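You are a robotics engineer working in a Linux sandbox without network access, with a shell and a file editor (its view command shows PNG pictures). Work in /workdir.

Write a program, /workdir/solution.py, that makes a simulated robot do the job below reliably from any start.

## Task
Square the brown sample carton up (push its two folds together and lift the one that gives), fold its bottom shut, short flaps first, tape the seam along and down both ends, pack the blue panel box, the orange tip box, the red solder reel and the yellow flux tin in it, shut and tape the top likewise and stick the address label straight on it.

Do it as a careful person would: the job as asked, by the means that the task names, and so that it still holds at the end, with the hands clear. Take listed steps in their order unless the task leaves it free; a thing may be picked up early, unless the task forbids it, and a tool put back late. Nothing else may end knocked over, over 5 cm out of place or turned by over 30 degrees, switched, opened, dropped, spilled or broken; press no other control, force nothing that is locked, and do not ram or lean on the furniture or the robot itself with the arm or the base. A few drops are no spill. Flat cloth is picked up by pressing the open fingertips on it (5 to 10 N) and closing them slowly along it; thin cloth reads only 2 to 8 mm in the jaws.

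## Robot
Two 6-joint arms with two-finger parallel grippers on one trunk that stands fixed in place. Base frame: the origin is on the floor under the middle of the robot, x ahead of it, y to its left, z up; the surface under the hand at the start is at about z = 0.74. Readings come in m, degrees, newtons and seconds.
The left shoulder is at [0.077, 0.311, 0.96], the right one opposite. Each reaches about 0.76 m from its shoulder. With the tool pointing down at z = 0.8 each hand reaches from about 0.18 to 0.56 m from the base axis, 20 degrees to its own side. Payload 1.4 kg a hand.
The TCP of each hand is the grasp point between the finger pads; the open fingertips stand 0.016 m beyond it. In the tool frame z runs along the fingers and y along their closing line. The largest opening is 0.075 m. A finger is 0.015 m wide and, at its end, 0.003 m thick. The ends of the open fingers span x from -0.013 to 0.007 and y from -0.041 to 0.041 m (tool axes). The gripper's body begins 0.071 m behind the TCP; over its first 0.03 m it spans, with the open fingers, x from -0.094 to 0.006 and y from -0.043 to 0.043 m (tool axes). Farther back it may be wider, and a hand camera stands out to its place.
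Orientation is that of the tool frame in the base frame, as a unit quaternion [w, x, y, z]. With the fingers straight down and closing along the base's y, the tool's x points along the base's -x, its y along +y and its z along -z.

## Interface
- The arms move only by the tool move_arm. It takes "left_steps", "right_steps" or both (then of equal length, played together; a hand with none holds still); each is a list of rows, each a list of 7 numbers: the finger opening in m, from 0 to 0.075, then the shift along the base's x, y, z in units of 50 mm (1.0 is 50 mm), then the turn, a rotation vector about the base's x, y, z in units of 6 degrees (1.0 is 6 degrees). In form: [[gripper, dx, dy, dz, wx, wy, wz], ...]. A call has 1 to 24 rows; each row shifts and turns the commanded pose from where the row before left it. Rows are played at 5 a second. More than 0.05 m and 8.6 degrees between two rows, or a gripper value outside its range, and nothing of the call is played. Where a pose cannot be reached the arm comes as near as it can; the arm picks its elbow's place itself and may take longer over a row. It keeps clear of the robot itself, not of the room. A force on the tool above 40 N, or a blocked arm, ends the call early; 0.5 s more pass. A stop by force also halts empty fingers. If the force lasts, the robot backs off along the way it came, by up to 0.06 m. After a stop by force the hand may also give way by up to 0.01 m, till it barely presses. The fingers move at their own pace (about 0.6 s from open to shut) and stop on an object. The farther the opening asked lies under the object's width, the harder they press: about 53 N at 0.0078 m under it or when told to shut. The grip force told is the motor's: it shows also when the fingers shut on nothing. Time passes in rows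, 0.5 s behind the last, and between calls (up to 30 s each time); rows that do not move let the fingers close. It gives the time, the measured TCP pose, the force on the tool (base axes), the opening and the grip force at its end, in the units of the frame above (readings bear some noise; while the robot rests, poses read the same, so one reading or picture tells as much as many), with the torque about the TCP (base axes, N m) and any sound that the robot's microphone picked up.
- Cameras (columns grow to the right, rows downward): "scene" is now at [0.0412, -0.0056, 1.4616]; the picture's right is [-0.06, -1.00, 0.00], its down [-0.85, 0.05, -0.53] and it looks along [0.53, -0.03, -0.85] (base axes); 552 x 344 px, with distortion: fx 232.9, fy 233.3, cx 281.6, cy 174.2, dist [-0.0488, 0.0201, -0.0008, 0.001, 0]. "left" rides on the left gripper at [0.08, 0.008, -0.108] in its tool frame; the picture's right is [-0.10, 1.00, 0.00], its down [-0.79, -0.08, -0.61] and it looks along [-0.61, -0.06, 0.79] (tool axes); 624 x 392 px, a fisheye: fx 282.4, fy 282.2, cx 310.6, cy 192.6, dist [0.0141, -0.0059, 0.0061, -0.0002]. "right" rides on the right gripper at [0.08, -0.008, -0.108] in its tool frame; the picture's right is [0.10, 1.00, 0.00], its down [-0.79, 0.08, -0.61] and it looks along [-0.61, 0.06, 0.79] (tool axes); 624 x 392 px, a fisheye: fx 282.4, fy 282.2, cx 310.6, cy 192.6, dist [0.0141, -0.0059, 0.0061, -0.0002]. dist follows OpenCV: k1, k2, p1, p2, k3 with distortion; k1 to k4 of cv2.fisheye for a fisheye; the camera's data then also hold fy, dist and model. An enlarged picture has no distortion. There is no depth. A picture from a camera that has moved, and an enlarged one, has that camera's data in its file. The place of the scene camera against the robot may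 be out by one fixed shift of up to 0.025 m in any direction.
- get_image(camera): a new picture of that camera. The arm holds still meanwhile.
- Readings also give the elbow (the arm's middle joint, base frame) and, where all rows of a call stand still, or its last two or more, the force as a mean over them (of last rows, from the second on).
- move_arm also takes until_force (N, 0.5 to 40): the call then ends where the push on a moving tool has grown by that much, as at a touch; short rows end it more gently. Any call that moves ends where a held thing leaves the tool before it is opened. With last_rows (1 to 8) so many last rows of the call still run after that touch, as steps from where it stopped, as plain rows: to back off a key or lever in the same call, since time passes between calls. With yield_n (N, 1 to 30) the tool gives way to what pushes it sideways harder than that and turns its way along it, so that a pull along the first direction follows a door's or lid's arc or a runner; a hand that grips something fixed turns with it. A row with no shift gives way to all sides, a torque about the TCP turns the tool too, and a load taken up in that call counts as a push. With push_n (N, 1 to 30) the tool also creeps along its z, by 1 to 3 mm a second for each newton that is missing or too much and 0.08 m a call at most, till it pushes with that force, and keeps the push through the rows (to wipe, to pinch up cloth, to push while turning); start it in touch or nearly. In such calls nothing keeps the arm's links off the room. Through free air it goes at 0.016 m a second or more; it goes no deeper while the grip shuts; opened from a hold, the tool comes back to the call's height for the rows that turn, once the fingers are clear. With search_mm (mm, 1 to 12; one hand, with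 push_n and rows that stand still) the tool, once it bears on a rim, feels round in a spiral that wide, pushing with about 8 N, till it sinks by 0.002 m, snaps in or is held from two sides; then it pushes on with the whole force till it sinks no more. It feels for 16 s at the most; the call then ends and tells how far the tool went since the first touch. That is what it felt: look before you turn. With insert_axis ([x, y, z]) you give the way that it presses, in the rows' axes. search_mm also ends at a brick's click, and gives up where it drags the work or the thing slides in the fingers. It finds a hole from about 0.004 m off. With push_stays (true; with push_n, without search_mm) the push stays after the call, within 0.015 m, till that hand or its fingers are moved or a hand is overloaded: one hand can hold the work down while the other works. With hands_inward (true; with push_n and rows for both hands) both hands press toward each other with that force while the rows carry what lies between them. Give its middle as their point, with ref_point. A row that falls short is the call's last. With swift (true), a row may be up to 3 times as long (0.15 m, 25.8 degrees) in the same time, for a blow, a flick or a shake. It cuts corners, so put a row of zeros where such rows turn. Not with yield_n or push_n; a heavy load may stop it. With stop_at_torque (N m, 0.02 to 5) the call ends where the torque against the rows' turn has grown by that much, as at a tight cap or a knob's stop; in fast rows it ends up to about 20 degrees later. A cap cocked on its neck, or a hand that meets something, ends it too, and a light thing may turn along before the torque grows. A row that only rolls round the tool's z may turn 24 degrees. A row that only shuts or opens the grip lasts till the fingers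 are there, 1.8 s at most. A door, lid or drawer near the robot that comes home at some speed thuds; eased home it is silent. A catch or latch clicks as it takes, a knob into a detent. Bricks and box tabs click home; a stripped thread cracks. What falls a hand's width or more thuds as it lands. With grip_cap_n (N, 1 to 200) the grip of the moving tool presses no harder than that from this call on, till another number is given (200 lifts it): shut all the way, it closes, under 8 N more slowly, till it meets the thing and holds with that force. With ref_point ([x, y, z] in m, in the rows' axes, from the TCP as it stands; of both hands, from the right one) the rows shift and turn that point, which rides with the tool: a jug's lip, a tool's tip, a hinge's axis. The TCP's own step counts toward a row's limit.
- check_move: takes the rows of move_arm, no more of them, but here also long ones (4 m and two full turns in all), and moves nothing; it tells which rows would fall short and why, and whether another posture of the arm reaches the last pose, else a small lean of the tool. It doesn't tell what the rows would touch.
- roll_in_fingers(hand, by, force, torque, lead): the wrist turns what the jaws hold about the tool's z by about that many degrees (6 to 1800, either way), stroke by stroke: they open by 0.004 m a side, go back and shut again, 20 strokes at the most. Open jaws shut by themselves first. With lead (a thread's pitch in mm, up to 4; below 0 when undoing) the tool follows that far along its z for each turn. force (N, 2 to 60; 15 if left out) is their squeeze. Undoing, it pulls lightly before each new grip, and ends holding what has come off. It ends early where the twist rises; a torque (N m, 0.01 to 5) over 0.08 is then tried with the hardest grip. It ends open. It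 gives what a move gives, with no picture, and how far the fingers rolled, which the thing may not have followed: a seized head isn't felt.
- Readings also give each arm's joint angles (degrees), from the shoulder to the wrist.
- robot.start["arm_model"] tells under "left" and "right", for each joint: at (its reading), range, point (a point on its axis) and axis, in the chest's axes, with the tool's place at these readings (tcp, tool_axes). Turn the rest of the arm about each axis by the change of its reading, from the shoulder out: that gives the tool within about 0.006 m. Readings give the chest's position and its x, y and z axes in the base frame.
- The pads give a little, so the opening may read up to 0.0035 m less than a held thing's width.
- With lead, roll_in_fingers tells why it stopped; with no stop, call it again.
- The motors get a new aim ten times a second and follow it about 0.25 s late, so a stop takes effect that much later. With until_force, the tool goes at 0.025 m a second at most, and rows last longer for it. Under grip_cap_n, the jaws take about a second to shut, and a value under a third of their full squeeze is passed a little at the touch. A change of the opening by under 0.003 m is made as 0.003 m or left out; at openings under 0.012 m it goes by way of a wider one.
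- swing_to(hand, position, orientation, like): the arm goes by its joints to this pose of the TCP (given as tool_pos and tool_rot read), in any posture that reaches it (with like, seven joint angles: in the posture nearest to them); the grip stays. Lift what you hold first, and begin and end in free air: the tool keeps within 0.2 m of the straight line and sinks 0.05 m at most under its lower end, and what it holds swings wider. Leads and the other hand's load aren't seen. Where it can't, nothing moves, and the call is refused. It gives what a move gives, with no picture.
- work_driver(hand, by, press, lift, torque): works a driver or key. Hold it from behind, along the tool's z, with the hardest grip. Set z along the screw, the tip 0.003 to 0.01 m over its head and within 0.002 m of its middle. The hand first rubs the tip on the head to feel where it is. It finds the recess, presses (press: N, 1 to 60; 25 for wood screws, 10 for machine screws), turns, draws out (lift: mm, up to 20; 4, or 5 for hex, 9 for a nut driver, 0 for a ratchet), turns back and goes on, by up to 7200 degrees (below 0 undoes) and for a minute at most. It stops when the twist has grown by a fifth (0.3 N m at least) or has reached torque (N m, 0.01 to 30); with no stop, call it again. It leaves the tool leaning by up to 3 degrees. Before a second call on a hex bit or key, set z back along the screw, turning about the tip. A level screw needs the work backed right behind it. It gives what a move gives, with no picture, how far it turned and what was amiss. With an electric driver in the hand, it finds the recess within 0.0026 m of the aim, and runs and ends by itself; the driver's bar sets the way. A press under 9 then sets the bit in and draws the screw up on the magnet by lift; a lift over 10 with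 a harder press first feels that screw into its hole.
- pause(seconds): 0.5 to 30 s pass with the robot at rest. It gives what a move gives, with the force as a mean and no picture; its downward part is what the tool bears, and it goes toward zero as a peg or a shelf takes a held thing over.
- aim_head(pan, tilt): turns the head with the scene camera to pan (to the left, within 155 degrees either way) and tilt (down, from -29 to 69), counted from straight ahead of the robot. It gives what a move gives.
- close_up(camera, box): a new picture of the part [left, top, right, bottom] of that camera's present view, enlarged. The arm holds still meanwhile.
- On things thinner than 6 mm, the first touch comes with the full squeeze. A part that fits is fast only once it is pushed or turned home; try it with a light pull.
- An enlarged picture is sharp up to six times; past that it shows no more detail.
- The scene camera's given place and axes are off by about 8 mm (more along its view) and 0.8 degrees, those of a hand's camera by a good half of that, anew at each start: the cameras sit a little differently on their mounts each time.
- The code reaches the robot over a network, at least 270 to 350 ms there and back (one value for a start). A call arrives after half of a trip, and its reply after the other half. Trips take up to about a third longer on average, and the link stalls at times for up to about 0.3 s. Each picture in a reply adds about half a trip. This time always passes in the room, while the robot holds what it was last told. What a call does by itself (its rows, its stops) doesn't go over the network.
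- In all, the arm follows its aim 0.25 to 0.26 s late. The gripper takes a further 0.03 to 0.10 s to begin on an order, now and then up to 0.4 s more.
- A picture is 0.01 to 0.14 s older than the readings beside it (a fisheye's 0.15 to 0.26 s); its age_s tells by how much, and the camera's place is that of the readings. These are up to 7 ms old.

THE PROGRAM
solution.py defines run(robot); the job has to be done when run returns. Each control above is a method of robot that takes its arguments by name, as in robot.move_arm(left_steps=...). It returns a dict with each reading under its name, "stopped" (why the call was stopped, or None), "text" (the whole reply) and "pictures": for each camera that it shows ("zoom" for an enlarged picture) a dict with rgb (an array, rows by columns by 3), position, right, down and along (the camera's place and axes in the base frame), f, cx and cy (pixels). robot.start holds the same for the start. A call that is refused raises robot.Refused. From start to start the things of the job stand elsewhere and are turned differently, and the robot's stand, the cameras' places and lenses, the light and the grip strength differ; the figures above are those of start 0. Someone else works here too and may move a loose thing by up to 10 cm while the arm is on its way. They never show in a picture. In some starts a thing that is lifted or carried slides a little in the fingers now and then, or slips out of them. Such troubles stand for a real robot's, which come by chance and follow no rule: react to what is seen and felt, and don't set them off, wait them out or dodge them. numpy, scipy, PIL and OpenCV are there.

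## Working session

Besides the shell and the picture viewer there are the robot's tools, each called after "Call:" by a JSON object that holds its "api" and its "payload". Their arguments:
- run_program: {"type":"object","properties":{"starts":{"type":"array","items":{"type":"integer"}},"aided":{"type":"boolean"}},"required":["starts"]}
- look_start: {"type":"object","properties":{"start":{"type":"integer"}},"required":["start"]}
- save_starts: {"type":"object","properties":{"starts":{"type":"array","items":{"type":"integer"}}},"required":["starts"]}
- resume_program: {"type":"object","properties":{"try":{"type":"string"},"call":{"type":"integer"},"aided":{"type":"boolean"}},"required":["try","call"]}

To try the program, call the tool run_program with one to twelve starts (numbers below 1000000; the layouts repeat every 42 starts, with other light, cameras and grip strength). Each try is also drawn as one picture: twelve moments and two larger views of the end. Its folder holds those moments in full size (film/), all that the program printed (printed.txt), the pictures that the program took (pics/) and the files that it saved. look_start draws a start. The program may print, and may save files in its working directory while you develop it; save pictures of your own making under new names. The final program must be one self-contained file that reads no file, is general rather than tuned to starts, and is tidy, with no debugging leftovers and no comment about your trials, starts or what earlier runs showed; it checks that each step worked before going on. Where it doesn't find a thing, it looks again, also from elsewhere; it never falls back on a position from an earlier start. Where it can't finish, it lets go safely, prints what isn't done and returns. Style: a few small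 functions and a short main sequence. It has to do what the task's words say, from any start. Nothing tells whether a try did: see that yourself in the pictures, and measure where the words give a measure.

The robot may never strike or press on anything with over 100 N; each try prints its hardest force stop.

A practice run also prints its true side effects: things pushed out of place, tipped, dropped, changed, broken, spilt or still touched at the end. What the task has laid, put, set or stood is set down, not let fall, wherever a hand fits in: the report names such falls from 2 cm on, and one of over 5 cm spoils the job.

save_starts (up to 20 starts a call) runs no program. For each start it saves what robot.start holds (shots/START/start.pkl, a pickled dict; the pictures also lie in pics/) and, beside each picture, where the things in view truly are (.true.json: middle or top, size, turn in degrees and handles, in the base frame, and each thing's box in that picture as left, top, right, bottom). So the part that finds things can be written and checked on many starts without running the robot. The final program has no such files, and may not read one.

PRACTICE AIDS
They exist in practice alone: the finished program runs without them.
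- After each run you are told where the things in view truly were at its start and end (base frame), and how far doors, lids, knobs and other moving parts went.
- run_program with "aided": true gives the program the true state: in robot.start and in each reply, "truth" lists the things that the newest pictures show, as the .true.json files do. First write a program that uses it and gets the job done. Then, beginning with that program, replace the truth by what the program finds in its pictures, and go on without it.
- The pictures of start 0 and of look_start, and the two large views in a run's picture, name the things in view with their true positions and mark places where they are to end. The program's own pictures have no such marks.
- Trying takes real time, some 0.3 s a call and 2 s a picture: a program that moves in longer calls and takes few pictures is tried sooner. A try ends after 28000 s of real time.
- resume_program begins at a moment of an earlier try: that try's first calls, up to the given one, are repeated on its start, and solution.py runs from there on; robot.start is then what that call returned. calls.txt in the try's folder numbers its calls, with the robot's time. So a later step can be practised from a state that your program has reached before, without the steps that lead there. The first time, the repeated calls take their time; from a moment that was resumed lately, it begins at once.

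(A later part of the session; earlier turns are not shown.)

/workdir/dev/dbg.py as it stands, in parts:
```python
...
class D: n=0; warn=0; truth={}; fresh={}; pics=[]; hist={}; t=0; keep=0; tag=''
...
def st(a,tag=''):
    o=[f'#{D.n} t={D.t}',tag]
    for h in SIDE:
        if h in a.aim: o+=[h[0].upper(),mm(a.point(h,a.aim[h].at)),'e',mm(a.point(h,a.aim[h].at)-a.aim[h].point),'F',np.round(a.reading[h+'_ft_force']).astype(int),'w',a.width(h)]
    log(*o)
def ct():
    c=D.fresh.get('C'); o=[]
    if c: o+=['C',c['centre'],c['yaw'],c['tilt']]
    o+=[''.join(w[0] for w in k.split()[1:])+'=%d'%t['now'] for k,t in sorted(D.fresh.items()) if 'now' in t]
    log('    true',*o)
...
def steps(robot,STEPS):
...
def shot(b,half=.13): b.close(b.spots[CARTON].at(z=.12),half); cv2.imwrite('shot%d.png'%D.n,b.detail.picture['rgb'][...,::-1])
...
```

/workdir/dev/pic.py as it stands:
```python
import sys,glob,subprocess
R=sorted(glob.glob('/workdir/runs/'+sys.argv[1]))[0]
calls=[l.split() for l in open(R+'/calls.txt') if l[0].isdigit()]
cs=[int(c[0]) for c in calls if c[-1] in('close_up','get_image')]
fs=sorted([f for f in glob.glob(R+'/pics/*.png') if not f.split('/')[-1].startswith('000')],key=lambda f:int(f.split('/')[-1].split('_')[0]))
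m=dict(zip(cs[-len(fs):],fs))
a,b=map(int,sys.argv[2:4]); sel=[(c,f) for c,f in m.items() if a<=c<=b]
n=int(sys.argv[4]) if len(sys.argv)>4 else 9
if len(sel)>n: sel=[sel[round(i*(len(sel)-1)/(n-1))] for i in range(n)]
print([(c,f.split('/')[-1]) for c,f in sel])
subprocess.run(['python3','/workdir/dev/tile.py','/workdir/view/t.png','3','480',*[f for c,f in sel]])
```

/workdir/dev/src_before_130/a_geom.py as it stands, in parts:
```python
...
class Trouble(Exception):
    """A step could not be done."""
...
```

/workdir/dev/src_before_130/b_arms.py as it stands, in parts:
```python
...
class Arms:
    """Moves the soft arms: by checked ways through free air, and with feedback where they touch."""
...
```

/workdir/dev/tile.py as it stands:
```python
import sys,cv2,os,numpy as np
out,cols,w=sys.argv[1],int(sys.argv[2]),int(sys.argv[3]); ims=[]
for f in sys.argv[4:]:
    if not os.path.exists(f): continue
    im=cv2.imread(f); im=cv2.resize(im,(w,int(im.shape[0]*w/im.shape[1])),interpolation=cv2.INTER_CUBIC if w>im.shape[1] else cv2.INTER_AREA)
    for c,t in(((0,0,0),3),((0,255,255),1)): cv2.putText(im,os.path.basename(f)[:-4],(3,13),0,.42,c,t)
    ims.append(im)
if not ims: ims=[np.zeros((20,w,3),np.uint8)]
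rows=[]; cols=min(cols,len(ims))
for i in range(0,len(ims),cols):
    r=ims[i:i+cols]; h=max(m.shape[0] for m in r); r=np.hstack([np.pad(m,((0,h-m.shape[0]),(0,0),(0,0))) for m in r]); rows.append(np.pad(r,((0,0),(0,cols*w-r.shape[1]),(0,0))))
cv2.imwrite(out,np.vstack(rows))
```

```bash
cd /workdir; cat src/d_things.py; cat dev/dbg.py dev/x3.py dev/res dev/s2
```

```text
# ---------------------------------------------------------------- the things

LENGTH, WIDTH, HEIGHT, FLAP = .227, .157, .1, .075      # the carton's outside
BOTTOM_UP, UPRIGHT = .171, .1                           # the height of its upper creases
CARTON, GUN, FEEDER = 'carton', 'tape gun', 'label feeder'


class Spot(NamedTuple):
    """Where a thing stands on the table, how it is turned, and how far the carton's creases are bent."""
    x: float
    y: float
    yaw: float
    bend: float = 0.

    @property
    def axes(self):
        return spin(2, self.yaw)

    def at(self, x=0., y=0., z=0.):
        return vec(self.x, self.y, TABLE) + self.axes @ vec(x, y, z)

    def shifted(self, x=0., y=0., turn=0.):
        return Spot(*self.at(x, y)[:2], self.yaw + turn, self.bend)

    def toward(self, other, part):
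        return Spot(*(vec(*self) + part * (vec(*other) - self)))

    def apart(self, other):
        """How far a point a hand's width from the middle is from its place in the other spot."""
        return norm(self.at() - other.at()) + .1 * abs(np.radians(self.yaw - other.yaw))

    def box(self, x, y, z):
        """The box over these three ranges of the thing's own axes."""
        low, high = np.transpose([x, y, z])
        return Box(self.at(*(low + high) / 2), (high - low) / 2, self.axes)

    def block(self, length, width, height):
        return self.box((-length / 2, length / 2), (-width / 2, width / 2), (0, height))

    def drum(self, radius, heights, x=0., y=0.):
        rim = spin(2, np.arange(0, 360, 20))[..., 0] * radius
        return np.vstack([self.at(x, y, z) + rim for z in heights])


class Item(NamedTuple):
    colour: str
    size: tuple
    period: int             # the turn after which it looks the same; 0 if it is round
    bends = ()              # bends to try, from the least to the most, if it has creases

    def boxes(self, spot):
        return [spot.block(*self.size)]

    def looks(self, spot):
        solid = spot.block(*self.size).corners() if self.period else spot.drum(self.size[0] / 2, (0, self.size[2]))
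        return [(self.colour, [solid])]


class Reel(Item):
    """Its winding mirrors what is around it, so only the upper flange has colours to go by."""

    def looks(self, spot):
        radius, top = self.size[0] / 2, self.size[2]
        return [('white', [spot.drum(.018, [top])]), (self.colour, [spot.drum(radius, [top])]), ('', [spot.drum(radius, (0, top))])]


class Gun(NamedTuple):
    """x runs from the handle to the roller. It lies on its side, unless a fall has left it rolled about x."""
    roll: int = 0
    colour, size, period, bends = 'red', (.3, .125, .055), 360, ()

    def pose(self, spot):
        """Where the gun's own origin and axes are."""
        pitch, height = {90: (-6.7, .046), -90: (-20.6, .049)}.get(self.roll, (0, .029))
        axes = spot.axes @ spin(1, pitch) @ spin(0, self.roll)
        return spot.at(z=height) - .029 * axes[:, 2], axes

    def boxes(self, spot):
        origin, axes = self.pose(spot)
        return [Box(origin + axes @ np.mean(ranges, 1), np.ptp(ranges, 1) / 2, axes) for ranges in (
            ((-.154, -.02), (-.03, -.004), (0, .045)), ((-.018, .092), (-.035, .05), (0, .058)),
            ((-.005, .08), (-.048, .063), (0, .058)), ((.08, .154), (-.063, -.02), (0, .055)))]

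    def looks(self, spot):
        origin, axes = self.pose(spot)
        own, front = Spot(0, 0, 0), axes[:, 2] @ (1.46 * Z - origin) > 0
        band = np.array([own.at(x, y, z) for x, y in ((.13, -.0555), (.086, .032)) for z in (.005, .053)])
        plate = np.array([own.at(x, y) for x, y in ((-.035, -.035), (-.035, .024), (.064, .028), (.141, -.042))])
        parts = [
            ('white grey', [plate] * (not front)),
            ('red', [own.box((-.1535, -.03), (-.028, -.006), (.014, .044)).corners(), own.drum(.034, (.055 * front,), .037, .0075)]),
            ('dark', [own.drum(.0125, (.054 * front,), .141, -.05)]),
            ('tape orange', [own.drum(.055, (.005, .053), .037, .0075), own.drum(.0125, (.005, .053), .141, -.05), band])]
        return [(colours, [origin + (solid - own.at()) @ axes.T for solid in solids]) for colours, solids in parts]


class Feeder(NamedTuple):
    """The label hangs over its edge toward -y."""
    loaded: bool = True
    colour, size, period, bends = 'dark', (.12, .118, .075), 360, ()

    def boxes(self, spot):
        return [spot.block(*self.size), spot.box((-.031, .031), (-.083, 0), (.07, .076))]

    def looks(self, spot):
        return [('white', [spot.box((-.031, .031), (-.083, .017), (.074, .075)).corners()])] * self.loaded + [
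            ('dark', [spot.box((-.059, .059), (-.05, .059), (0, .075)).corners()])]


class Flat:
    """The carton as it comes; the fold that gives is toward +x, and the bottom flaps are toward -y."""
    colour, size, period, bends = 'card', (.372, .246, .008), 180, ()

    def boxes(self, spot):
        return [spot.block(*self.size)]

    def looks(self, spot):
        return [('card', [spot.block(*self.size).corners()])]


class Tube:
    """The opened carton on its side; bend is the angle of its short walls to the table."""
    colour, size, period, bends = 'card', (.33, .246, .157), 180, (2, 45, 90, 120)

    def boxes(self, spot):
        shift, height = .152 * cos(spot.bend), .152 * sin(spot.bend) + .005
        return [spot.box((part * shift - .114 + min(0, shift / 3), part * shift + .114 + max(0, shift / 3)),
                         (-.123, .123), (part * height, (part + 1 / 3) * height)) for part in (0, 1 / 3, 2 / 3)]

    def looks(self, spot):
        floor = spot.block(LENGTH, .246, .004 + .004 * cos(spot.bend)).corners()
        return [('card', [np.vstack([floor, floor + spot.axes @ vec(cos(spot.bend), 0, sin(spot.bend)) * .153])])]


class Sleeve:
    """The opened carton on its end, with no flap folded; bend is the angle between its walls."""
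    colour, size, period, bends, rim = 'card', (.3, .2, .246), 180, (25, 60, 90, 125), BOTTOM_UP

    def boxes(self, spot):
        short, long = spot.shifted(turn=spot.bend), spot
        return [Box(spot.at(z=.123) + s * apart * across.axes[:, 0], vec(half, .002, .123), wall.axes)
                for wall, half, across, apart in ((short, WIDTH / 2, long, .112), (long, LENGTH / 2, short, .0765))
                for s in (1, -1)]

    def looks(self, spot):
        return [(self.colour, [box.corners() for box in self.boxes(spot)])]


class Standing(NamedTuple):
    """The squared carton, x along its seam; bend is how far the pair of flaps being worked on is folded in."""
    rim: float              # the height of the upper creases
    pair: str
    colour, size, period, bends = 'card tape', (.3, .2, .24), 180, (-60, 0, 50, 95)

    def boxes(self, spot):
        short, long = (spot.bend, 0) if self.pair == 'short' else (90, spot.bend)
        flaps = []
        for turn, half, across, angle in ((0, .112, .072, short), (180, .112, .072, short),
                                          (90, .0765, .11, long), (270, .0765, .11, long)):
            axes = spin(2, spot.yaw + turn) @ spin(1, -angle)
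            flaps.append(Box(spot.shifted(turn=turn).at(half, 0, self.rim) + axes[:, 2] * FLAP / 2,
                             vec(.002, across, FLAP / 2), axes))
        return [spot.block(LENGTH, WIDTH, self.rim), *flaps]

    def looks(self, spot):
        return [(self.colour, [box.corners() for box in self.boxes(spot)])]


def leaning_board(spot, *half):
    """A slab that leans back from the spot, toward its +x, as the instruction board does."""
    axes = spot.axes @ spin(1, 22)
    return Box(spot.at() + axes @ vec(half[0], 0, half[2]), vec(*half), axes)


def board_looks(place):
    spot = Spot(*place)
    return [('white grey card tape', [leaning_board(spot, 0, .21, .045).corners()]),
            ('table', [spot.box((-.05, .1), (-.28, .28), (0, 0)).corners()])]


ITEMS = {'blue panel box': Item('blue sheen', (.08, .046, .038), 180),
         'orange tip box': Item('orange tape', (.1, .032, .024), 180),
         'red solder reel': Reel('red pink', (.052, .052, .032), 0),
         'yellow flux tin': Item('yellow', (.048, .048, .03), 0)}


# ---- development hooks
import pickle, time, traceback
np.set_printoptions(precision=4, suppress=True, linewidth=220)
class D: n=0; warn=0; truth={}; fresh={}; pics=[]; hist={}; t=0; keep=0; tag=''
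def log(*a):
    s=' '.join(str(np.round(x,4)) if isinstance(x,(np.ndarray,float)) else '(%.3f,%.3f,%.0f,%.0f)'%x if isinstance(x,Spot) else str(x) for x in a)
    open('log.txt','a').write(s+'\n')
def mm(v): return np.round(np.asarray(v)*1000).astype(int)
_call=Arms.call
def call(s,name,**k):
    r=_call(s,name,**k); D.n+=1; D.t=r.get('t',D.t)
    T={t['name'].replace('brown sample carton','C'):t for t in r.get('truth',[])}
    if r.get('pictures'):
        D.fresh=T; D.truth.update(T)
        if D.keep:
            for pic in r['pictures'].values(): D.pics.append(dict(n=D.n,tag=D.tag,pic=pic,truth=T,reading={k:v for k,v in s.reading.items() if k not in('pictures','text','truth','arm_model')}))
    extra=[l for l in r['text'].split('\n') if not l.startswith(('left_','right_','chest','head','t: ','left joints','right joints','truth','stops so far','hardest press'))]
    if extra and name not in('close_up','get_image') and extra!=['heard: rip']: D.warn+=1; D.warn<40 and log('  !',D.n,name,str(extra).replace('; the commanded pose is now the measured one','').replace(' (the readings are from after the stop)','').replace(', approached as far as the arm can','')[:200])
    return r
Arms.call=call
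def st(a,tag=''):
    o=[f'#{D.n} t={D.t}',tag]
    for h in SIDE:
        if h in a.aim: o+=[h[0].upper(),mm(a.point(h,a.aim[h].at)),'e',mm(a.point(h,a.aim[h].at)-a.aim[h].point),'F',np.round(a.reading[h+'_ft_force']).astype(int),'w',a.width(h)]
    log(*o)
def ct():
    c=D.fresh.get('C'); o=[]
    if c: o+=['C',c['centre'],c['yaw'],c['tilt']]
    o+=[''.join(w[0] for w in k.split()[1:])+'=%d'%t['now'] for k,t in sorted(D.fresh.items()) if 'now' in t]
    log('    true',*o)
def dump(): pickle.dump(D.pics,open('pics.pkl','wb'))
def true_spot(name,T=None):
    T=T or D.truth; t=T.get({CARTON:'C',GUN:'red tape gun'}.get(name,name))
    if not t: return None
    s=Spot(*t['centre'][:2],t['yaw'])
    return s.shifted(.075) if name==CARTON else s
def errors(b):
    o=[]
    for n,s in b.spots.items():
        t=true_spot(n); p=b.kinds[n].period
        o.append(n.split()[-1]+(' ?' if not t else ' %d,%d,%d'%(*mm(s.at()-t.at())[:2],wrap(s.yaw-t.yaw,p) if p else 0)))
    return ' | '.join(o)
def mark(b,name):
    a=b.arms; robot=a.robot; a.robot=None; a.reading={k:v for k,v in a.reading.items() if k not in('pictures','truth','arm_model')}
    w=b.whole; keep=w.colour,w.picture; w.hue=None; w.colour=np.zeros(w.colour.shape,np.uint8); w.picture={k:v for k,v in w.picture.items() if k!='rgb'}
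    det=b.__dict__.pop('detail',None)
    import io,zlib
    class P(pickle.Pickler):
        def persistent_id(s,o): return o.__name__ if isinstance(o,type) and globals().get(o.__name__) is o else None
    f=io.BytesIO(); P(f).dump((D.n,b)); D.hist[name]=(D.n,zlib.compress(f.getvalue())); a.robot=robot; w.colour,w.picture=keep; b.detail=det
    pickle.dump(D.hist,open('state.pkl','wb')); log('== %s  call %d  t=%.0f'%(name,D.n,D.t))
def unmark(blob,robot=None):
    import io,zlib
    class U(pickle.Unpickler):
        def persistent_load(s,n): return globals()[n]
    D.n,b=U(io.BytesIO(zlib.decompress(blob))).load(); b.arms.robot=robot; return b
def carton_truth(b):
    T=D.fresh; k=b.kinds[CARTON]; c=T.get('C')
    if not c: return None
    if isinstance(k,Flat): return true_spot(CARTON,T)
    if isinstance(k,Tube): return Spot(*c['centre'][:2],c['yaw'])
    t=T.get('C inside')
    if k is LYING or k==LYING: return Spot(*c['centre'][:2],wrap(c['yaw']+90,180)-90).shifted(0,-.0375)
    if 'C left wall' in T and 'C right wall' in T:
        l,r=vec(*T['C left wall']['centre']),vec(*T['C right wall']['centre']); return Spot(*((l+r)/2)[:2],angle_of(*(r-l)[:2]))
    if t: return Spot(*t['top'][:2],t['yaw'])
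_find=Bench.find
def find(b,name):
    s=_find(b,name); t=carton_truth(b) if name==CARTON else true_spot(name,D.fresh); p=b.kinds[name].period
    o=['#%d t=%.0f'%(D.n,D.t),'find',name.split()[-1],'(%.3f,%.3f,%.0f,%.0f)'%s,'m%.2f'%b.misfit(name,s)]
    if t: o+=['err %d,%d,%d'%(*mm(s.at()-t.at())[:2],wrap(s.yaw-t.yaw,p) if p else 0)]
    if name==CARTON and D.fresh: o+=['tilt',D.fresh.get('C',{}).get('tilt')]+[''.join(w[0] for w in k.split()[1:])+'=%d'%t['now'] for k,t in sorted(D.fresh.items()) if 'now' in t]
    log(*o); return s
Bench.find=find
_match=Bench.match
def match(b,name,*a):
    s=_match(b,name,*a)
    if s is None: log('   no match',name)
    return s
Bench.match=match
def V(f,v=1):
    def g(b):
        D.verbose=v
        try: f(b)
        finally: D.verbose=0
    return g
_together=together
def together(way,*a,**k):
    r=_together(way,*a,**k)
    if r[1]<.4 and 'at_folds' not in way.__qualname__: log('  low comfort',way.__qualname__.split('.')[0],'%.2f'%r[1])
    return r
_either=either
def either(way,*a,**k):
    r=_either(way,*a,**k)
    if r[1]<.4 and 'grasping' not in way.__qualname__: log('  low comfort',way.__qualname__.split('.')[0],'%.2f'%r[1])
    return r
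def peek(b,tag='',point=None,half=.19):
    b.close(b.spots[CARTON].at(z=.1) if point is None else point,half); st(b.arms,tag); ct()
RESUME=None
def steps(robot,STEPS):
    import base64
    global RESUME
    t=time.time(); b=None; names=[n for n,_ in STEPS]
    try:
        if RESUME:
            def off(e):
                r=unmark(base64.b64decode(e[1])).arms.reading
                return sum(norm(vec(*r[k])-robot.start[k]) for k in('left_tool_pos','right_tool_pos'))+1e-4*abs(r['t']-robot.start.get('t',0))
            RESUME=min(RESUME,key=off)
            b=unmark(base64.b64decode(RESUME[1]),robot); b.arms.reading={**b.arms.reading,**robot.start}; STEPS=STEPS[names.index(RESUME[0])+1:] if RESUME[0] in names else STEPS
        else: b=Bench(Arms(robot)); b.calibrate(); b.survey(); log(b.fix,'edges',mm([b.near,b.far,b.left,b.right])); mark(b,'survey')
        for name,f in STEPS:
            D.tag=name; D.b=b; f(b); mark(b,name)
    except Exception: log(traceback.format_exc()[-700:])
    log('real %.0f sim %.0f calls %d'%(time.time()-t,D.t,D.n)); dump()
def why(hand,aims,obstacles,load=None):
    c=comfort(hand,aims,obstacles,load); i=int(c.argmin()); aim=aims[i]; q=joints(hand,aim); m=np.minimum(q-LOW,HIGH-q)
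    if m.min()/14<=c[i]+1e-6: return '%s[%d] %.2f J%d=%.0f'%(hand[0],i,c[i],m.argmin()+1,q[m.argmin()])
    best=min(obstacles+TRUNK,key=lambda box: comfort(hand,[aim],[box],load)[0]+1e-6*(box is not TRUNK[0])); tool=hand_balls(aim.grip)
    if load is not None: tool=np.vstack([tool,load])
    B=arm_balls(hand,q,tool); g=best.gap(B); k=int((g+np.r_[np.full(13,-.03),-np.minimum(.2*(TIP[2]-tool[:,2]),.022)]).argmin())
    return '%s[%d] %.2f %s gap %d to %s'%(hand[0],i,c[i],'link%d'%k if k<13 else 'tool%s'%mm(tool[k-13,:3]),g[k]*1000,mm(best.middle))
_glide=Arms.glide
def glide(a,*S,**k):
    if D.split and len(S)>1: return all([glide(a,s,**k) for s in S])
    r=_glide(a,*S,**k); s=S[-1]
    if D.verbose>1: D.b.close(D.b.spots[CARTON].at(z=.08),.2)
    if D.verbose:
        o=['#%d'%D.n]
        for h in s: o+=[h[0].upper(),mm(a.point(h,s[h].at)-s[h].point),np.round(a.reading[h+'_ft_force']).astype(int),'w%d'%(a.width(h)*1000)]
        for h in s if D.joints else (): o+=['q',np.round(joints(h,s[h])).astype(int),np.round(np.delete(a.reading[h+'_joint angles'],2)).astype(int),'lead',np.round(a.lead[h],1)]
        if D.verbose>1: o+=[mm(D.fresh.get('C',{}).get('centre',[0,0])[:2]),D.fresh.get('C',{}).get('yaw'),D.fresh.get('C',{}).get('tilt')]+[''.join(w[0] for w in k.split()[1:])+'=%d'%t['now'] for k,t in sorted(D.fresh.items()) if 'now' in t and abs(t['now'])>1.5]
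        if D.zs: o+=['%s=%d'%(''.join(w[0] for w in k.split()),round(t['centre'][2]*1000-740)) for k,t in sorted(D.fresh.items()) if k.startswith('C ') and 'centre' in t]
        log(*o)
    return r
Arms.glide=glide; D.verbose=0; D.joints=0; D.split=0; D.zs=0
def overlay(view,looks,name):
    im=view.picture['rgb'][...,::-1].copy()
    for c,solids in looks:
        for s in solids: cv2.polylines(im,[cv2.convexHull(view.project(s).astype(np.int32))],True,(0,255,0),1)
    cv2.imwrite(name,im)
_fit=View.fit
def fit(v,looks,*a):
    r=_fit(v,looks,*a)
    if 'roller_error' in looks.__qualname__: overlay(v,looks(r),'ov%d.png'%D.n); log('   roller',mm(r[:2]),r[2])
    return r
View.fit=fit
def flip(b): b.spots[CARTON]=b.spots[CARTON].shifted(turn=-180)
def shot(b,half=.13): b.close(b.spots[CARTON].at(z=.12),half); cv2.imwrite('shot%d.png'%D.n,b.detail.picture['rgb'][...,::-1])
_unmark=unmark
def unmark(blob,robot=None):
    b=_unmark(blob,robot); b.__dict__.pop('misfit',0)
    b.kinds.update({k:v for k,v in ITEMS.items()})
    if not hasattr(b,'far'): b.far=b.back+.21
    if robot and not hasattr(b,'drawings'):
        b.arms.reading={**b.arms.reading,**robot.start}; b.kinds[GUN]=Gun(); b.gun_rest=b.spots.get(GUN)
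        b.drawings=[1.2*p-.2*p.mean(0) for p in b.wide().blobs('card tape orange',TABLE,[Spot(b.back-.5,0,0).block(1,2,0).corners()])]
    if robot and not hasattr(b,'tables'):
        b.tables={'scene':b.table,**{h:table_colour(robot.get_image(camera=h)['pictures'][h]) for h in SIDE}}; D.n+=2
    return b
_m2=Bench.match
def m2(b,name,view,g):
    s=_m2(b,name,view,g)
    if view.fisheye:
        overlay(view,b.kinds[name].looks(s or g[0]),'ov%d.png'%D.n)
        if s: log('   hand sees',name.split()[0],mm(s.at()-g[0].at())[:2],'%.0f'%(s.yaw-g[0].yaw))
    return s
Bench.match=m2
_lic=lies_in_carton
def lies_in_carton(b,h,name):
    r=_lic(b,h,name); t=D.fresh.get(name); sp=b.spots[CARTON]
    log('   in carton',name.split()[0],r,*([mm((vec(*t['centre'])-sp.at())@sp.axes),'yaw %.0f'%wrap(t['yaw']-sp.yaw,180),'tilt',t.get('tilt')] if t else [])); return r
_taped=taped
def taped(b):
    r=_taped(b); sp=b.spots[CARTON]; v=b.detail
    log('   taped',r,[int(100*min(norm(v.hue_at([on_top(b,sp,x,y)])-v.hue_at([on_top(b,sp,x,s) for s in(-.05,.05)])) for y in(-.011,.011))) for x in np.linspace(-.1,.1,11)]); return r
_g2=Arms.glide
def g2(a,*S,**k):
    n=len(a.sounds); r=_g2(a,*S,**k)
    if D.roll and 'right' in S[-1]:
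        aim=S[-1]['right']; sp=D.b.spots[CARTON]; o=on_top(D.b,sp); A=sp.axes; x=[]
        if D.roll>1:
            D.b.close(sp.at(.1,0,D.b.kinds[CARTON].rim),.09); cv2.imwrite('r%d.png'%D.n,D.b.detail.picture['rgb'][...,::-1]); c=carton_truth(D.b); g=D.fresh.get('red tape gun')
            x=['C',mm((c.at()-sp.at())@A)[:2] if c else '','G',mm((vec(*g['centre'])-o)@A) if g else '']
        log('#%d'%D.n,'aim',mm((aim.point-o)@A),'at',mm((a.point('right',aim.at)-o)@A),'F',np.round(vec(*a.reading['right_ft_force'])@A).astype(int),a.sounds[n:].replace('heard: ',''),*x)
    return r
Arms.glide=g2; D.roll=0; D.rollv=0
_rt=roll_tape
def roll_tape(b,s):
    D.roll=D.rollv
    try: return _rt(b,s)
    finally: D.roll=0
_print=print
def print(*a): log('  PRINT',*a); _print(*a)
_hs=gun_seen
def gun_seen(b,s,h):
    r=_hs(b,s,h); log('   handle seen',mm((r.at()-s.at())@s.axes)[:2]); return r
_stay=Bench.stayed
def stayed(b,n,s):
    r=_stay(b,n,s)
    if b.spots[n] is s: log('   PRINT kept old spot',n,'%.3f'%b.misfit(n,s))
    elif not r: log('   moved',n,mm(b.spots[n].apart(s)),'%.3f'%b.misfit(n,s))
    return r
Bench.stayed=stayed
_sc=scooping
def scooping(b,f):
    r=_sc(b,f)
    if f is not b.spots[FEEDER]: return r
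    pass; a=r[0][2]['left'].axes; log('   scoop %.2f'%r[1],'slope %.0f'%np.degrees(np.arccos(abs(a[2,1]))),np.round(r[2].axes[:,(0,2)].T,1)[:,:2].ravel()); return r
_hl=label_in_hand
def label_in_hand(b,h):
    r=_hl(b,h); t=D.fresh.get('address label',{}); cv2.imwrite('label%d.png'%D.n,b.detail.picture['rgb'][...,::-1])
    log('   label skew in hand',r and (np.round(np.degrees(rotvec(h.axes@r.axes.T))[2],1),mm((h.tcp+h.axes@TIP)-(r.tcp+r.axes@TIP))[1]),t.get('centre'),t.get('yaw',0)+135,t.get('tilt')); return r
_ffg=find_fallen_gun
def find_fallen_gun(b):
    _ffg(b); t=D.fresh.get('red tape gun',{}); log('   PRINT fallen gun',b.kinds[GUN],b.spots[GUN],t.get('centre'),t.get('yaw'),t.get('tilt'))
    cv2.imwrite('gun%d.png'%D.n,b.detail.picture['rgb'][...,::-1])
_sh=shear
def shear(b,s):
    r=_sh(b,s); log('   shear %.1f'%r); return r
NAMES='aside square stand short long tape over pack short2 long2 tape2 label home'.split()
def shots(f):
    def g(b):
        f(b); shot(b,.17)
    return g
_ls=label_skew
def label_skew(b):
    r=_ls(b); t=D.fresh.get('address label'); c=carton_truth(b)
    log('   label skew',r,*(['true',mm((vec(*t['centre'])-c.at())@b.spots[CARTON].axes),'%.1f'%wrap(t['yaw']-D.fresh['C']['yaw'],90)] if t and c else [])); return r
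def run(robot):
    steps(robot,[(n,shots(f)) for n,(_,f) in zip(NAMES,STEPS)])
#!/bin/bash
# res "<run prefix>:<mark> ..." <runner files...>: solution.py that goes on from any of these marks
cd /workdir; P=$1; shift
python3 - $P <<'PY'
import sys,pickle,base64,glob
o=[]
for a in sys.argv[1:]:
    r,m=a.split(':'); R=sorted(glob.glob('runs/'+r+'*'))[0]
    n,blob,*t=pickle.load(open(R+'/state.pkl','rb'))[m]
    o.append((m,base64.b64encode(blob).decode())); print(R,m,'call',n)
open('dev/_state.py','w').write('RESUME=%r\n'%(o,))
PY
dev/mk dev/dbg.py dev/_state.py "$@"
#!/bin/bash
# s2 <run prefix>: last mark, warnings, end of failed logs
cd /workdir; for d in $(ls -d runs/$1* | sort -V); do echo "--- ${d#runs/} $(grep '^==' $d/log.txt | tail -1 | awk '{print $2,$4,$5}') $(grep 'label skew [-0-9]' $d/log.txt | tail -1| sed -E 's/ +/ /g')"; grep -E '^  ! |PRINT|Trouble|Error|Refused|taped False|in carton.*False|moved' $d/log.txt | grep -v -E "heard: [a-z, ]*'\]$" | sed -E 's/ +/ /g; s/move_arm //; s/stopped in row [0-9]+ //; s/the force on the tool passed its limit at//' | cut -c1-115 | head -${2:-7}; done
```

```bash
cd /workdir; for s in 15 2 18 19; do d=$(ls -d runs/132*start$s runs/132*start${s}_* 2>/dev/null | head -1); echo "=== $d"; n=$(grep -n '^==' $d/log.txt | tail -1 | cut -d: -f1); tail -n +$n $d/log.txt | sed -E 's/ +/ /g' | cut -c1-170 | head -48; done
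```

```text
=== runs/132_start15
== long2 call 723 t=1466
#726 t=1473 find carton (0.385,-0.020,1,62) m0.02 err -1,-1,0 tilt 90 bbf=90 btf=53 bw=90 fbf=90 ftf=53 ltf=87 rbf=89 rtf=87 rw=89
#736 t=1494 find carton (0.385,-0.025,-42,60) m0.02 err -1,-2,0 tilt 90 bbf=89 btf=52 bw=90 fbf=90 ftf=52 ltf=87 lw=89 rtf=87 rw=89
#739 t=1503 find gun (0.380,-0.504,36,0) m0.03 err -2,3,0
 handle seen [2 0]
#749 t=1523 find carton (0.385,-0.026,-42,58) m0.08 err -2,-2,0 tilt 90 btf=52 bw=90 ftf=52 lbf=89 ltf=87 lw=89 rtf=87
#751 t=1528 find carton (0.385,-0.025,-42,58) m0.10 err -2,-1,0 tilt 90 btf=52 bw=90 fbf=90 ftf=52 ltf=87 rbf=89 rtf=87 rw=89
#761 t=1542 find carton (0.384,-0.023,-42,90) m0.08 err -3,1,0 tilt 90 bbf=90 btf=89 bw=90 fbf=90 ftf=89 rbf=89 rtf=89 rw=89
 roller [10 -8] 1.75
 ! 769 move_arm ['heard: snap, rip, snap, rip, snap, rip']
 ! 790 move_arm ['heard: snap']
#800 t=1606 find gun (0.382,-0.502,35,0) m0.03 err -4,3,0
#803 t=1616 find carton (0.384,-0.024,-42,90) m0.02 err -1,-2,0 tilt 90 ftf=90 ltf=90 lw=89 rtf=90 rw=89
 taped True [0, 0, 15, 44, 43, 41, 40, 38, 38, 38, 44]
#807 t=1626 find carton (0.384,-0.024,-222,90) m0.02 err -1,-1,0 tilt 90 bbf=90 btf=90 bw=90 fbf=90 ftf=90 ltf=90 rbf=89 rtf=90 rw=89
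 no match carton
#820 t=1652 find carton (0.442,-0.007,-202,95) m0.01 err -2,-1,0 tilt 90 btf=90 fbf=90 ftf=90 lbf=89 ltf=90 lw=89 rbf=89 rtf=90 rw=89
#823 t=1663 find carton (0.442,-0.008,-202,90) m0.02 err -2,-1,0 tilt 90 bbf=90 btf=90 bw=90 fbf=90 ftf=90 ltf=90 rbf=89 rtf=90 rw=89
#834 t=1688 find carton (0.448,0.054,-128,-1) m0.19 err -3,30,80 tilt 90 btf=89 fbf=90 ftf=90 lbf=89 ltf=89 lw=89 rbf=89 rtf=89 rw=89
 low comfort pinched 0.06
 no match carton
 no match carton
#842 t=1705 find carton (0.443,-0.015,-147,95) m0.19 err -8,-38,61 tilt 90 bbf=90 btf=89 bw=90 fbf=90 ftf=90 ltf=89 rbf=89 rtf=89 rw=89
 moved carton 103 0.489
#845 t=1718 find carton (0.439,0.060,-127,-10) m0.20 err -12,36,81 tilt 90 bbf=90 btf=89 bw=90 ftf=90 ltf=89 lw=89 rbf=89 rtf=89 rw=89
 moved carton 110 0.786
 no match carton
 no match carton
#851 t=1730 find carton (0.456,-0.023,-126,95) m0.10 err 5,-46,82 tilt 90 bbf=90 btf=89 bw=90 fbf=90 ftf=90 ltf=89 rbf=89 rtf=89 rw=89
 moved carton 87 0.488
 low comfort pinched -0.10
 no match carton
#856 t=1738 find carton (0.450,0.027,-50,86) m0.22 err -1,4,-20 tilt 90 bbf=90 btf=89 bw=90 ftf=90 lbf=89 ltf=89 lw=89 rtf=89
 moved carton 184 0.812
429, in g
 f(b); shot(b,.17)
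 ~^^^
 File "solution.py", line 1808, in tape_seam
 if lay_strip(bench) and taped(bench):
 ~~~~~~~~~^^^^^^^
 File "solution.py", line 1765, in lay_strip
 bring(bench, -40)
 ~~~~~^^^^^^^^^^^^
 File "solution.py", line 1392, in bring
 carry(bench, plan)
 ~~~~~^^^^^^^^^^^^^
 File "solution.py", line 1258, in carry
 near, *path, off, above = bench.approach(CARTON, lambda spot: plan(spot)[0])
=== runs/132_start2
== long2 call 864 t=1670
#867 t=1677 find carton (0.386,-0.013,-7,66) m0.03 err -1,-1,0 tilt 90 bbf=90 btf=53 bw=90 fbf=90 ftf=53 ltf=87 rbf=89 rtf=87 rw=89
#876 t=1694 find carton (0.384,-0.014,-35,90) m0.04 err 0,-3,1 tilt 90 bbf=90 btf=53 bw=90 fbf=90 ftf=52 lbf=89 ltf=87 lw=89 rtf=87
#880 t=1706 find carton (0.384,-0.013,-35,74) m0.04 err 1,-3,2 tilt 90 btf=53 bw=90 ftf=52 lbf=89 ltf=87 lw=89 rbf=89 rtf=87 rw=89
#886 t=1718 find carton (0.389,-0.016,-39,65) m0.04 err -1,-2,2 tilt 90 btf=52 bw=90 ftf=52 lbf=89 ltf=87 lw=89 rbf=89 rtf=87 rw=89
#889 t=1726 find gun (0.325,-0.366,54,0) m0.03 err -2,7,0
 handle seen [1 3]
#900 t=1745 find carton (0.389,-0.016,-41,68) m0.07 err -1,-1,0 tilt 90 btf=52 bw=90 ftf=52 lbf=89 ltf=87 lw=89
#902 t=1749 find carton (0.393,-0.015,-40,76) m0.08 err 3,0,0 tilt 90 bbf=90 btf=52 bw=90 ftf=52 ltf=87 rbf=89 rtf=87 rw=89
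#913 t=1764 find carton (0.391,-0.015,-42,90) m0.07 err -3,4,0 tilt 90 bbf=90 btf=90 bw=90 fbf=90 ftf=90 rbf=89 rtf=90 rw=89
 roller [ -9 -15] 4.25
 ! 932 move_arm ['heard: snap, rip']
 ! 939 move_arm ['right hand out of reach: row 3 (row 3: the arm would meet the other arm; short by 0.008 m and 1.0 degrees)']
 PRINT Taping once more, as the right arm was stopped.
 ! 941 move_arm ['heard: snap']
#950 t=1824 find gun (0.322,-0.372,55,0) m0.04 err -1,7,1
#953 t=1832 find carton (0.393,-0.019,-40,90) m0.04 err -1,-1,0 tilt 90 ftf=90 ltf=90 lw=89 rtf=90 rw=89
#956 t=1837 find gun (0.322,-0.372,54,0) m0.03 err -1,7,1
 handle seen [1 3]
#966 t=1856 find carton (0.394,-0.019,-40,90) m0.06 err 0,0,2 tilt 90 btf=90 bw=90 ftf=90 lbf=89 ltf=90 lw=89
#968 t=1860 find carton (0.394,-0.017,-40,90) m0.06 err 0,2,1 tilt 90 bbf=90 btf=90 bw=90 ftf=90 ltf=90 rbf=89 rtf=90 rw=89
#978 t=1874 find carton (0.394,-0.017,-41,90) m0.06 err 0,2,1 tilt 90 bbf=90 btf=90 bw=90 fbf=90 ftf=90 rbf=89 rtf=90 rw=89
 roller [ -9 -13] 4.5
 ! 1002 move_arm ['heard: snap, rip']
 ! 1007 move_arm ['right hand out of reach: row 2 (row 2: the arm would meet the other arm; short by 0.011 m and 1.0 degrees)']
 PRINT Taping once more, as the right arm was stopped.
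 ! 1008 move_arm ['heard: snap']
#1018 t=1936 find gun (0.320,-0.373,54,0) m0.04 err -1,8,1
#1021 t=1944 find carton (0.393,-0.019,-40,89) m0.04 err -1,-1,1 tilt 90 ftf=90 ltf=90 lw=89 rtf=90 rw=89
#1024 t=1950 find gun (0.320,-0.373,54,0) m0.04 err -1,8,1
 handle seen [1 4]
#1034 t=1968 find carton (0.393,-0.019,-40,90) m0.06 err -1,0,1 tilt 90 btf=90 bw=90 ftf=90 lbf=89 ltf=90 lw=89 rtf=90
#1036 t=1972 find carton (0.394,-0.018,-40,90) m0.07 err 0,1,1 tilt 90 bbf=90 btf=90 bw=90 ftf=90 ltf=90 rbf=89 rtf=90 rw=89
#1046 t=1985 find carton (0.392,-0.017,-41,90) m0.07 err -2,2,1 tilt 90 bbf=90 btf=90 bw=90 fbf=90 ftf=90 rbf=89 rtf=90 rw=89
 roller [ -8 -14] 3.75
 ! 1067 move_arm ['heard: snap, rip']
 ! 1072 move_arm ['right hand out of reach: row 2 (row 2: the arm would meet the other arm; short by 0.004 m and 0.0 degrees)']
 PRINT Taping once more, as the right arm was stopped.
 ! 1073 move_arm ['heard: snap']
#1083 t=2044 find gun (0.320,-0.375,54,0) m0.03 err -1,7,0
#1086 t=2053 find carton (0.393,-0.018,-40,90) m0.03 err -1,0,1 tilt 90 ftf=90 ltf=90 lw=89 rtf=90 rw=89
#1089 t=2058 find gun (0.320,-0.375,54,0) m0.03 err -1,7,0
 handle seen [1 4]
#1099 t=2077 find carton (0.392,-0.018,-40,90) m0.06 err -3,1,1 tilt 90 btf=90 bw=90 ftf=90 lbf=89 ltf=90 lw=89 rtf=90
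#1101 t=2081 find carton (0.392,-0.018,-43,90) m0.07 err -3,1,0 tilt 90 bbf=90 btf=90 bw=90 ftf=90 ltf=90 rbf=89 rtf=90 rw=89
#1111 t=2094 find carton (0.393,-0.017,-42,90) m0.06 err -2,2,0 tilt 90 bbf=90 btf=90 bw=90 fbf=90 ftf=90 rbf=89 rtf=90 rw=89
 roller [ -7 -12] 4.0
 ! 1131 move_arm ['heard: snap']
=== runs/132_start18
== pack call 764 t=1565
#767 t=1576 find carton (0.388,-0.034,-93,-42) m0.02 err -3,4,0 tilt 90 ftf=0 lbf=89 ltf=-45 lw=87 rbf=89 rtf=-42 rw=87
#801 t=1620 find carton (0.390,-0.033,-92,64) m0.02 err -1,5,1 tilt 90 btf=0 bw=92 ftf=0 lbf=89 ltf=77 lw=87 rbf=89 rtf=75 rw=87
#804 t=1624 find carton (0.390,-0.033,-92,64) m0.03 err -1,5,1 tilt 90 btf=0 ftf=0 lbf=89 ltf=77 lw=87 rbf=89 rtf=75 rw=87
#827 t=1655 find carton (0.390,-0.033,-92,64) m0.02 err -1,5,1 tilt 90 btf=0 bw=92 ftf=0 lbf=89 ltf=77 lw=87 rbf=89 rtf=75 rw=87
#830 t=1658 find carton (0.390,-0.034,-92,64) m0.03 err -1,5,1 tilt 90 btf=0 ftf=0 lbf=89 ltf=77 lw=87 rbf=89 rtf=75 rw=87
#853 t=1689 find carton (0.390,-0.034,-93,64) m0.02 err -1,5,0 tilt 90 btf=0 bw=92 ftf=0 lbf=89 ltf=77 lw=87 rbf=89 rtf=75 rw=87
Traceback (most recent call last):
 File "solution.py", line 2319, in steps
 D.tag=name; D.b=b; f(b); mark(b,name)
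 ~^^^
 File "solution.py", line 2429, in g
 f(b); shot(b,.17)
 ~^^^
 File "solution.py", line 1475, in fold_short
 fold(bench, -90, plan)
 ~~~~^^^^^^^^^^^^^^^^^^
 File "solution.py", line 1438, in fold
 raise Trouble('the flaps do not fold')
<run_path>.Trouble: the flaps do not fold

real 1744 sim 1689 calls 853
=== runs/132_start19
== long call 250 t=514
#253 t=521 find carton (0.397,-0.029,-8,60) m0.02 err 4,-4,0 tilt 90 bbf=53 btf=1 bw=90 fbf=53 ftf=0 lbf=95 lw=89 rbf=87 rw=89
#262 t=539 find carton (0.393,-0.020,-40,58) m0.03 err 2,-2,1 tilt 90 bbf=52 btf=0 bw=92 fbf=53 ftf=0 lbf=95 lw=87 rbf=88 rw=87
#265 t=549 find gun (0.237,-0.478,42,0) m0.02 err -1,6,1
 handle seen [ 7 -4]
#275 t=569 find carton (0.392,-0.019,-41,56) m0.05 err 4,-3,0 tilt 90 bbf=52 bw=92 fbf=53 lbf=95 lw=87 rbf=88 rtf=0
#277 t=573 find carton (0.393,-0.019,-41,57) m0.05 err 5,-3,0 tilt 90 bbf=52 btf=0 bw=92 fbf=53 lbf=95 ltf=0 lw=87 rbf=88
#287 t=588 find carton (0.401,-0.024,-41,90) m0.04 err 5,-4,0 tilt 90 bbf=86 btf=1 bw=92 fbf=90 lbf=95 ltf=0 lw=87 rbf=91
 roller [-3 9] -0.5
 ! 315 move_arm ['heard: snap']
#325 t=654 find gun (0.229,-0.474,43,0) m0.02 err -1,7,0
 ! 326 move_arm ['heard: thud, thud']
#328 t=663 find carton (0.250,0.088,-37,-14) m0.19 err -50,4,-89 tilt 86 btf=0 fbf=90 ftf=0 ltf=0 rbf=90 rtf=0 rw=87
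 taped False [15, 0, 0, 0, 0, 0, 0, 0, 0, 0, 0]
 no match carton
 no match carton
 no match carton
#336 t=672 find carton (0.289,0.125,-37,95) m0.08 err -10,47,-88 tilt 86 btf=0 bw=92 ftf=0 lbf=91 ltf=0 lw=87 rbf=90 rtf=1 rw=87
 moved carton 53 0.134
 no match carton
#341 t=679 find carton (0.293,0.083,41,82) m0.09 err -4,2,-8 tilt 86 btf=0 bw=92 ftf=0 lbf=91 ltf=0 lw=87 rbf=90 rtf=-1 rw=87
 moved carton 178 0.521
#344 t=689 find carton (0.298,0.082,50,90) m0.03 err 1,1,0 tilt 86 bbf=86 btf=0 bw=92 fbf=90 ftf=0 ltf=0 lw=87 rtf=-1 rw=87
 moved carton 21 0.108
#347 t=694 find carton (0.298,0.083,49,88) m0.03 err 1,2,0 tilt 86 bbf=86 btf=0 bw=92 fbf=90 ftf=0 ltf=0 lw=87 rtf=-1 rw=87
#357 t=714 find carton (0.382,-0.006,-4,76) m0.02 err 6,4,2 tilt 86 bbf=86 btf=1 bw=92 fbf=90 ftf=1 lbf=91 ltf=0 lw=87 rtf=-1 rw=87
#360 t=718 find carton (0.382,-0.006,-4,75) m0.02 err 6,4,1 tilt 86 bbf=86 btf=1 bw=92 fbf=90 ftf=1 ltf=0 lw=87 rbf=90 rtf=-1 rw=87
#367 t=730 find carton (0.392,-0.017,-2,86) m0.02 err 7,4,1 tilt 86 bbf=86 btf=1 bw=92 fbf=90 ftf=1 ltf=0 lw=87 rbf=89 rtf=-1 rw=87
#370 t=737 find carton (0.392,-0.017,-3,86) m0.02 err 7,4,1 tilt 86 bbf=86 btf=1 bw=92 fbf=90 ftf=1 ltf=0 lw=87 rbf=89 rtf=-1 rw=87
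#387 t=780 find carton (0.392,-0.017,-3,86) m0.02 err 7,4,1 tilt 86 bbf=86 btf=1 bw=92 fbf=90 ftf=1 ltf=0 lw=87 rbf=89 rtf=-1 rw=87
#390 t=787 find carton (0.392,-0.017,-3,86) m0.02 err 7,4,1 tilt 86 bbf=86 btf=1 bw=92 fbf=90 ftf=1 ltf=0 lw=87 rbf=89 rtf=-1 rw=87
#399 t=806 find carton (0.374,-0.032,-26,90) m0.06 err 2,-6,2 tilt 94 bbf=86 btf=12 bw=92 fbf=90 ftf=1 lbf=91 ltf=0 lw=87 rtf=-1 rw=87
#402 t=810 find carton (0.375,-0.032,-26,90) m0.06 err 3,-6,2 tilt 94 bbf=86 btf=12 bw=92 fbf=90 ftf=1 lbf=91 ltf=0 lw=87 rtf=-1 rw=87
#410 t=826 find carton (0.364,-0.059,-28,90) m0.05 err 2,-6,1 tilt 94 bbf=86 btf=10 bw=92 ftf=0 lbf=91 ltf=0 lw=87 rbf=89 rtf=-1 rw=87
#413 t=831 find carton (0.364,-0.060,-27,90) m0.05 err 2,-6,2 tilt 94 bbf=86 btf=10 bw=92 fbf=90 ftf=0 lbf=91 ltf=0 lw=87 rtf=-1 rw=87
#421 t=847 find carton (0.373,-0.021,-33,90) m0.03 err 5,-1,1 tilt 86 bbf=85 btf=14 bw=92 fbf=90 ftf=1 ltf=0 lw=87 rbf=89 rtf=-1 rw=87
#424 t=851 find carton (0.374,-0.021,-34,90) m0.03 err 6,-1,1 tilt 86 bbf=85 btf=14 bw=92 fbf=90 ftf=1 ltf=0 lw=87 rbf=89 rtf=-1 rw=87
#432 t=866 find carton (0.373,-0.019,-31,90) m0.03 err 5,-1,1 tilt 86 bbf=85 btf=14 bw=92 fbf=90 ftf=1 ltf=0 lw=87 rbf=89 rtf=-1 rw=87
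#435 t=870 find carton (0.373,-0.019,-31,90) m0.03 err 5,0,1 tilt 86 bbf=85 btf=14 bw=92 fbf=90 ftf=1 ltf=0 lw=87 rbf=89 rtf=-1 rw=87
#443 t=885 find carton (0.363,-0.030,-29,90) m0.07 err 4,-4,1 tilt 94 bbf=85 btf=15 bw=92 fbf=90 ftf=1 ltf=0 lw=87 rbf=89 rtf=-1 rw=87
#446 t=890 find carton (0.363,-0.031,-29,90) m0.06 err 5,-5,1 tilt 94 bbf=85 btf=15 bw=92 fbf=90 ftf=1 lbf=91 ltf=0 lw=87 rtf=-1 rw=87
#454 t=904 find carton (0.351,-0.059,-27,90) m0.05 err 2,-7,2 tilt 94 bbf=85 btf=12 bw=92 ftf=1 lbf=91 ltf=0 lw=87 rbf=89 rtf=-1 rw=87
#457 t=909 find carton (0.352,-0.059,-27,90) m0.05 err 3,-7,2 tilt 94 bbf=85 btf=12 bw=92 fbf=90 ftf=1 lbf=91 ltf=0 lw=87 rtf=-1 rw=87
#465 t=925 find carton (0.370,-0.024,-34,90) m0.03 err 6,0,1 tilt 86 bbf=85 btf=15 bw=92 fbf=90 ftf=1 ltf=0 lw=87 rbf=89 rtf=-1 rw=87
Traceback (most recent call last):
 File "solution.py", line 2319, in steps
 D.tag=name; D.b=b; f(b); mark(b,name)
 ~^^^
```

```bash
cd /workdir; sed -n 310,328p runs/132_start19/calls.txt | cut -c1-200; python3 dev/pic.py 132_start19 286 329 6; ls runs/132_start19/film
```

```text
310 620.4 s move_arm
311 621.7 s move_arm
312 623.1 s move_arm
313 624.3 s move_arm
314 625.6 s move_arm
315 629.4 s move_arm
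316 633.0 s move_arm
317 638.7 s move_arm
318 643.2 s move_arm
319 645.4 s move_arm
320 646.5 s move_arm
321 648.9 s move_arm
322 650.0 s move_arm
323 651.3 s move_arm
324 653.5 s move_arm
325 653.8 s close_up
326 658.0 s move_arm
327 662.8 s move_arm
328 663.2 s close_up
[(287, '327_zoom.png'), (291, '331_zoom.png'), (325, '367_zoom.png'), (328, '370_zoom.png'), (329, '371_zoom.png')]
00_0s.png
01_30s.png
02_58s.png
03_99s.png
04_154s.png
05_247s.png
06_310s.png
07_432s.png
08_600s.png
09_717s.png
10_795s.png
11_926s.png
```

View /workdir/view/t.png

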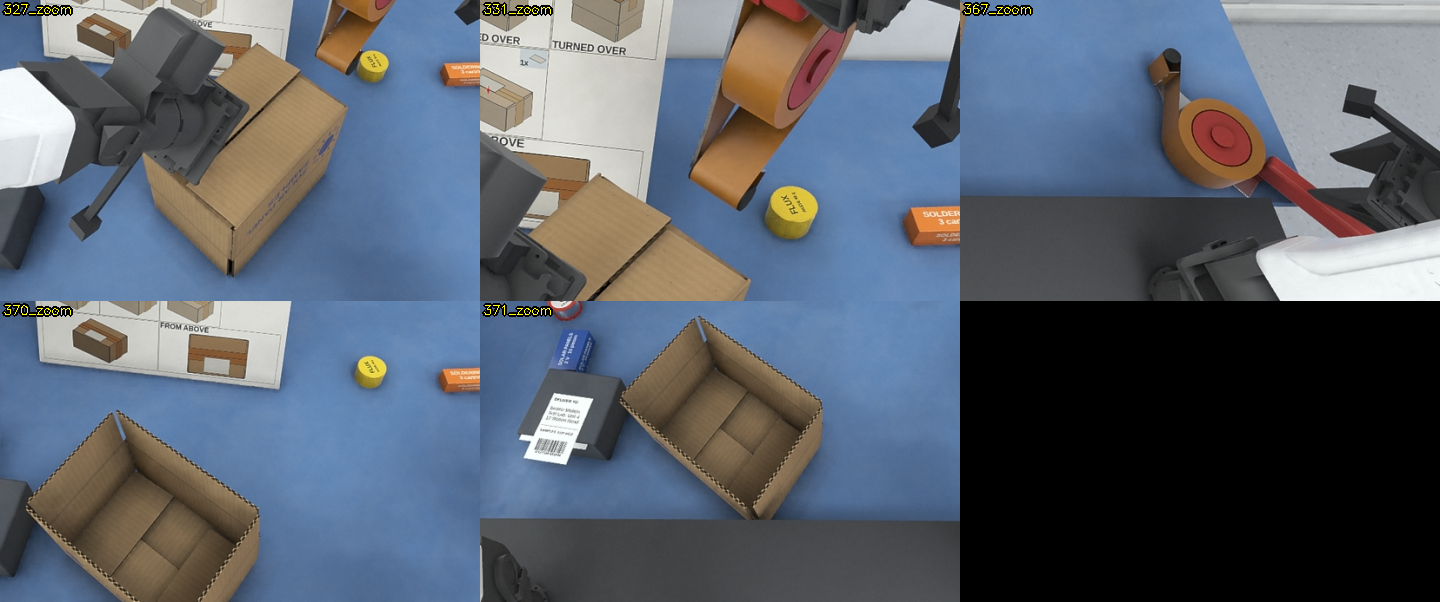

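```bash
cd /workdir; cat > dev/y1.py <<'E'
_w=Arms.withdraw
def w(a,*h,**k):
    shot(D.b,.15); st(a,'before'); _w(a,*h,**k); shot(D.b,.2); st(a,'after'); ct()
Arms.withdraw=w
_pg=put_gun
def put_gun(b,*a):
    raise Trouble('enough')
def run(robot):
    D.rollv=1
    steps(robot,[('long',0),('tape',tape_seam)])
E
dev/res "132_start19:long" dev/y1.py
```

```text
runs/132_start19 long call 250
00:53:05
```

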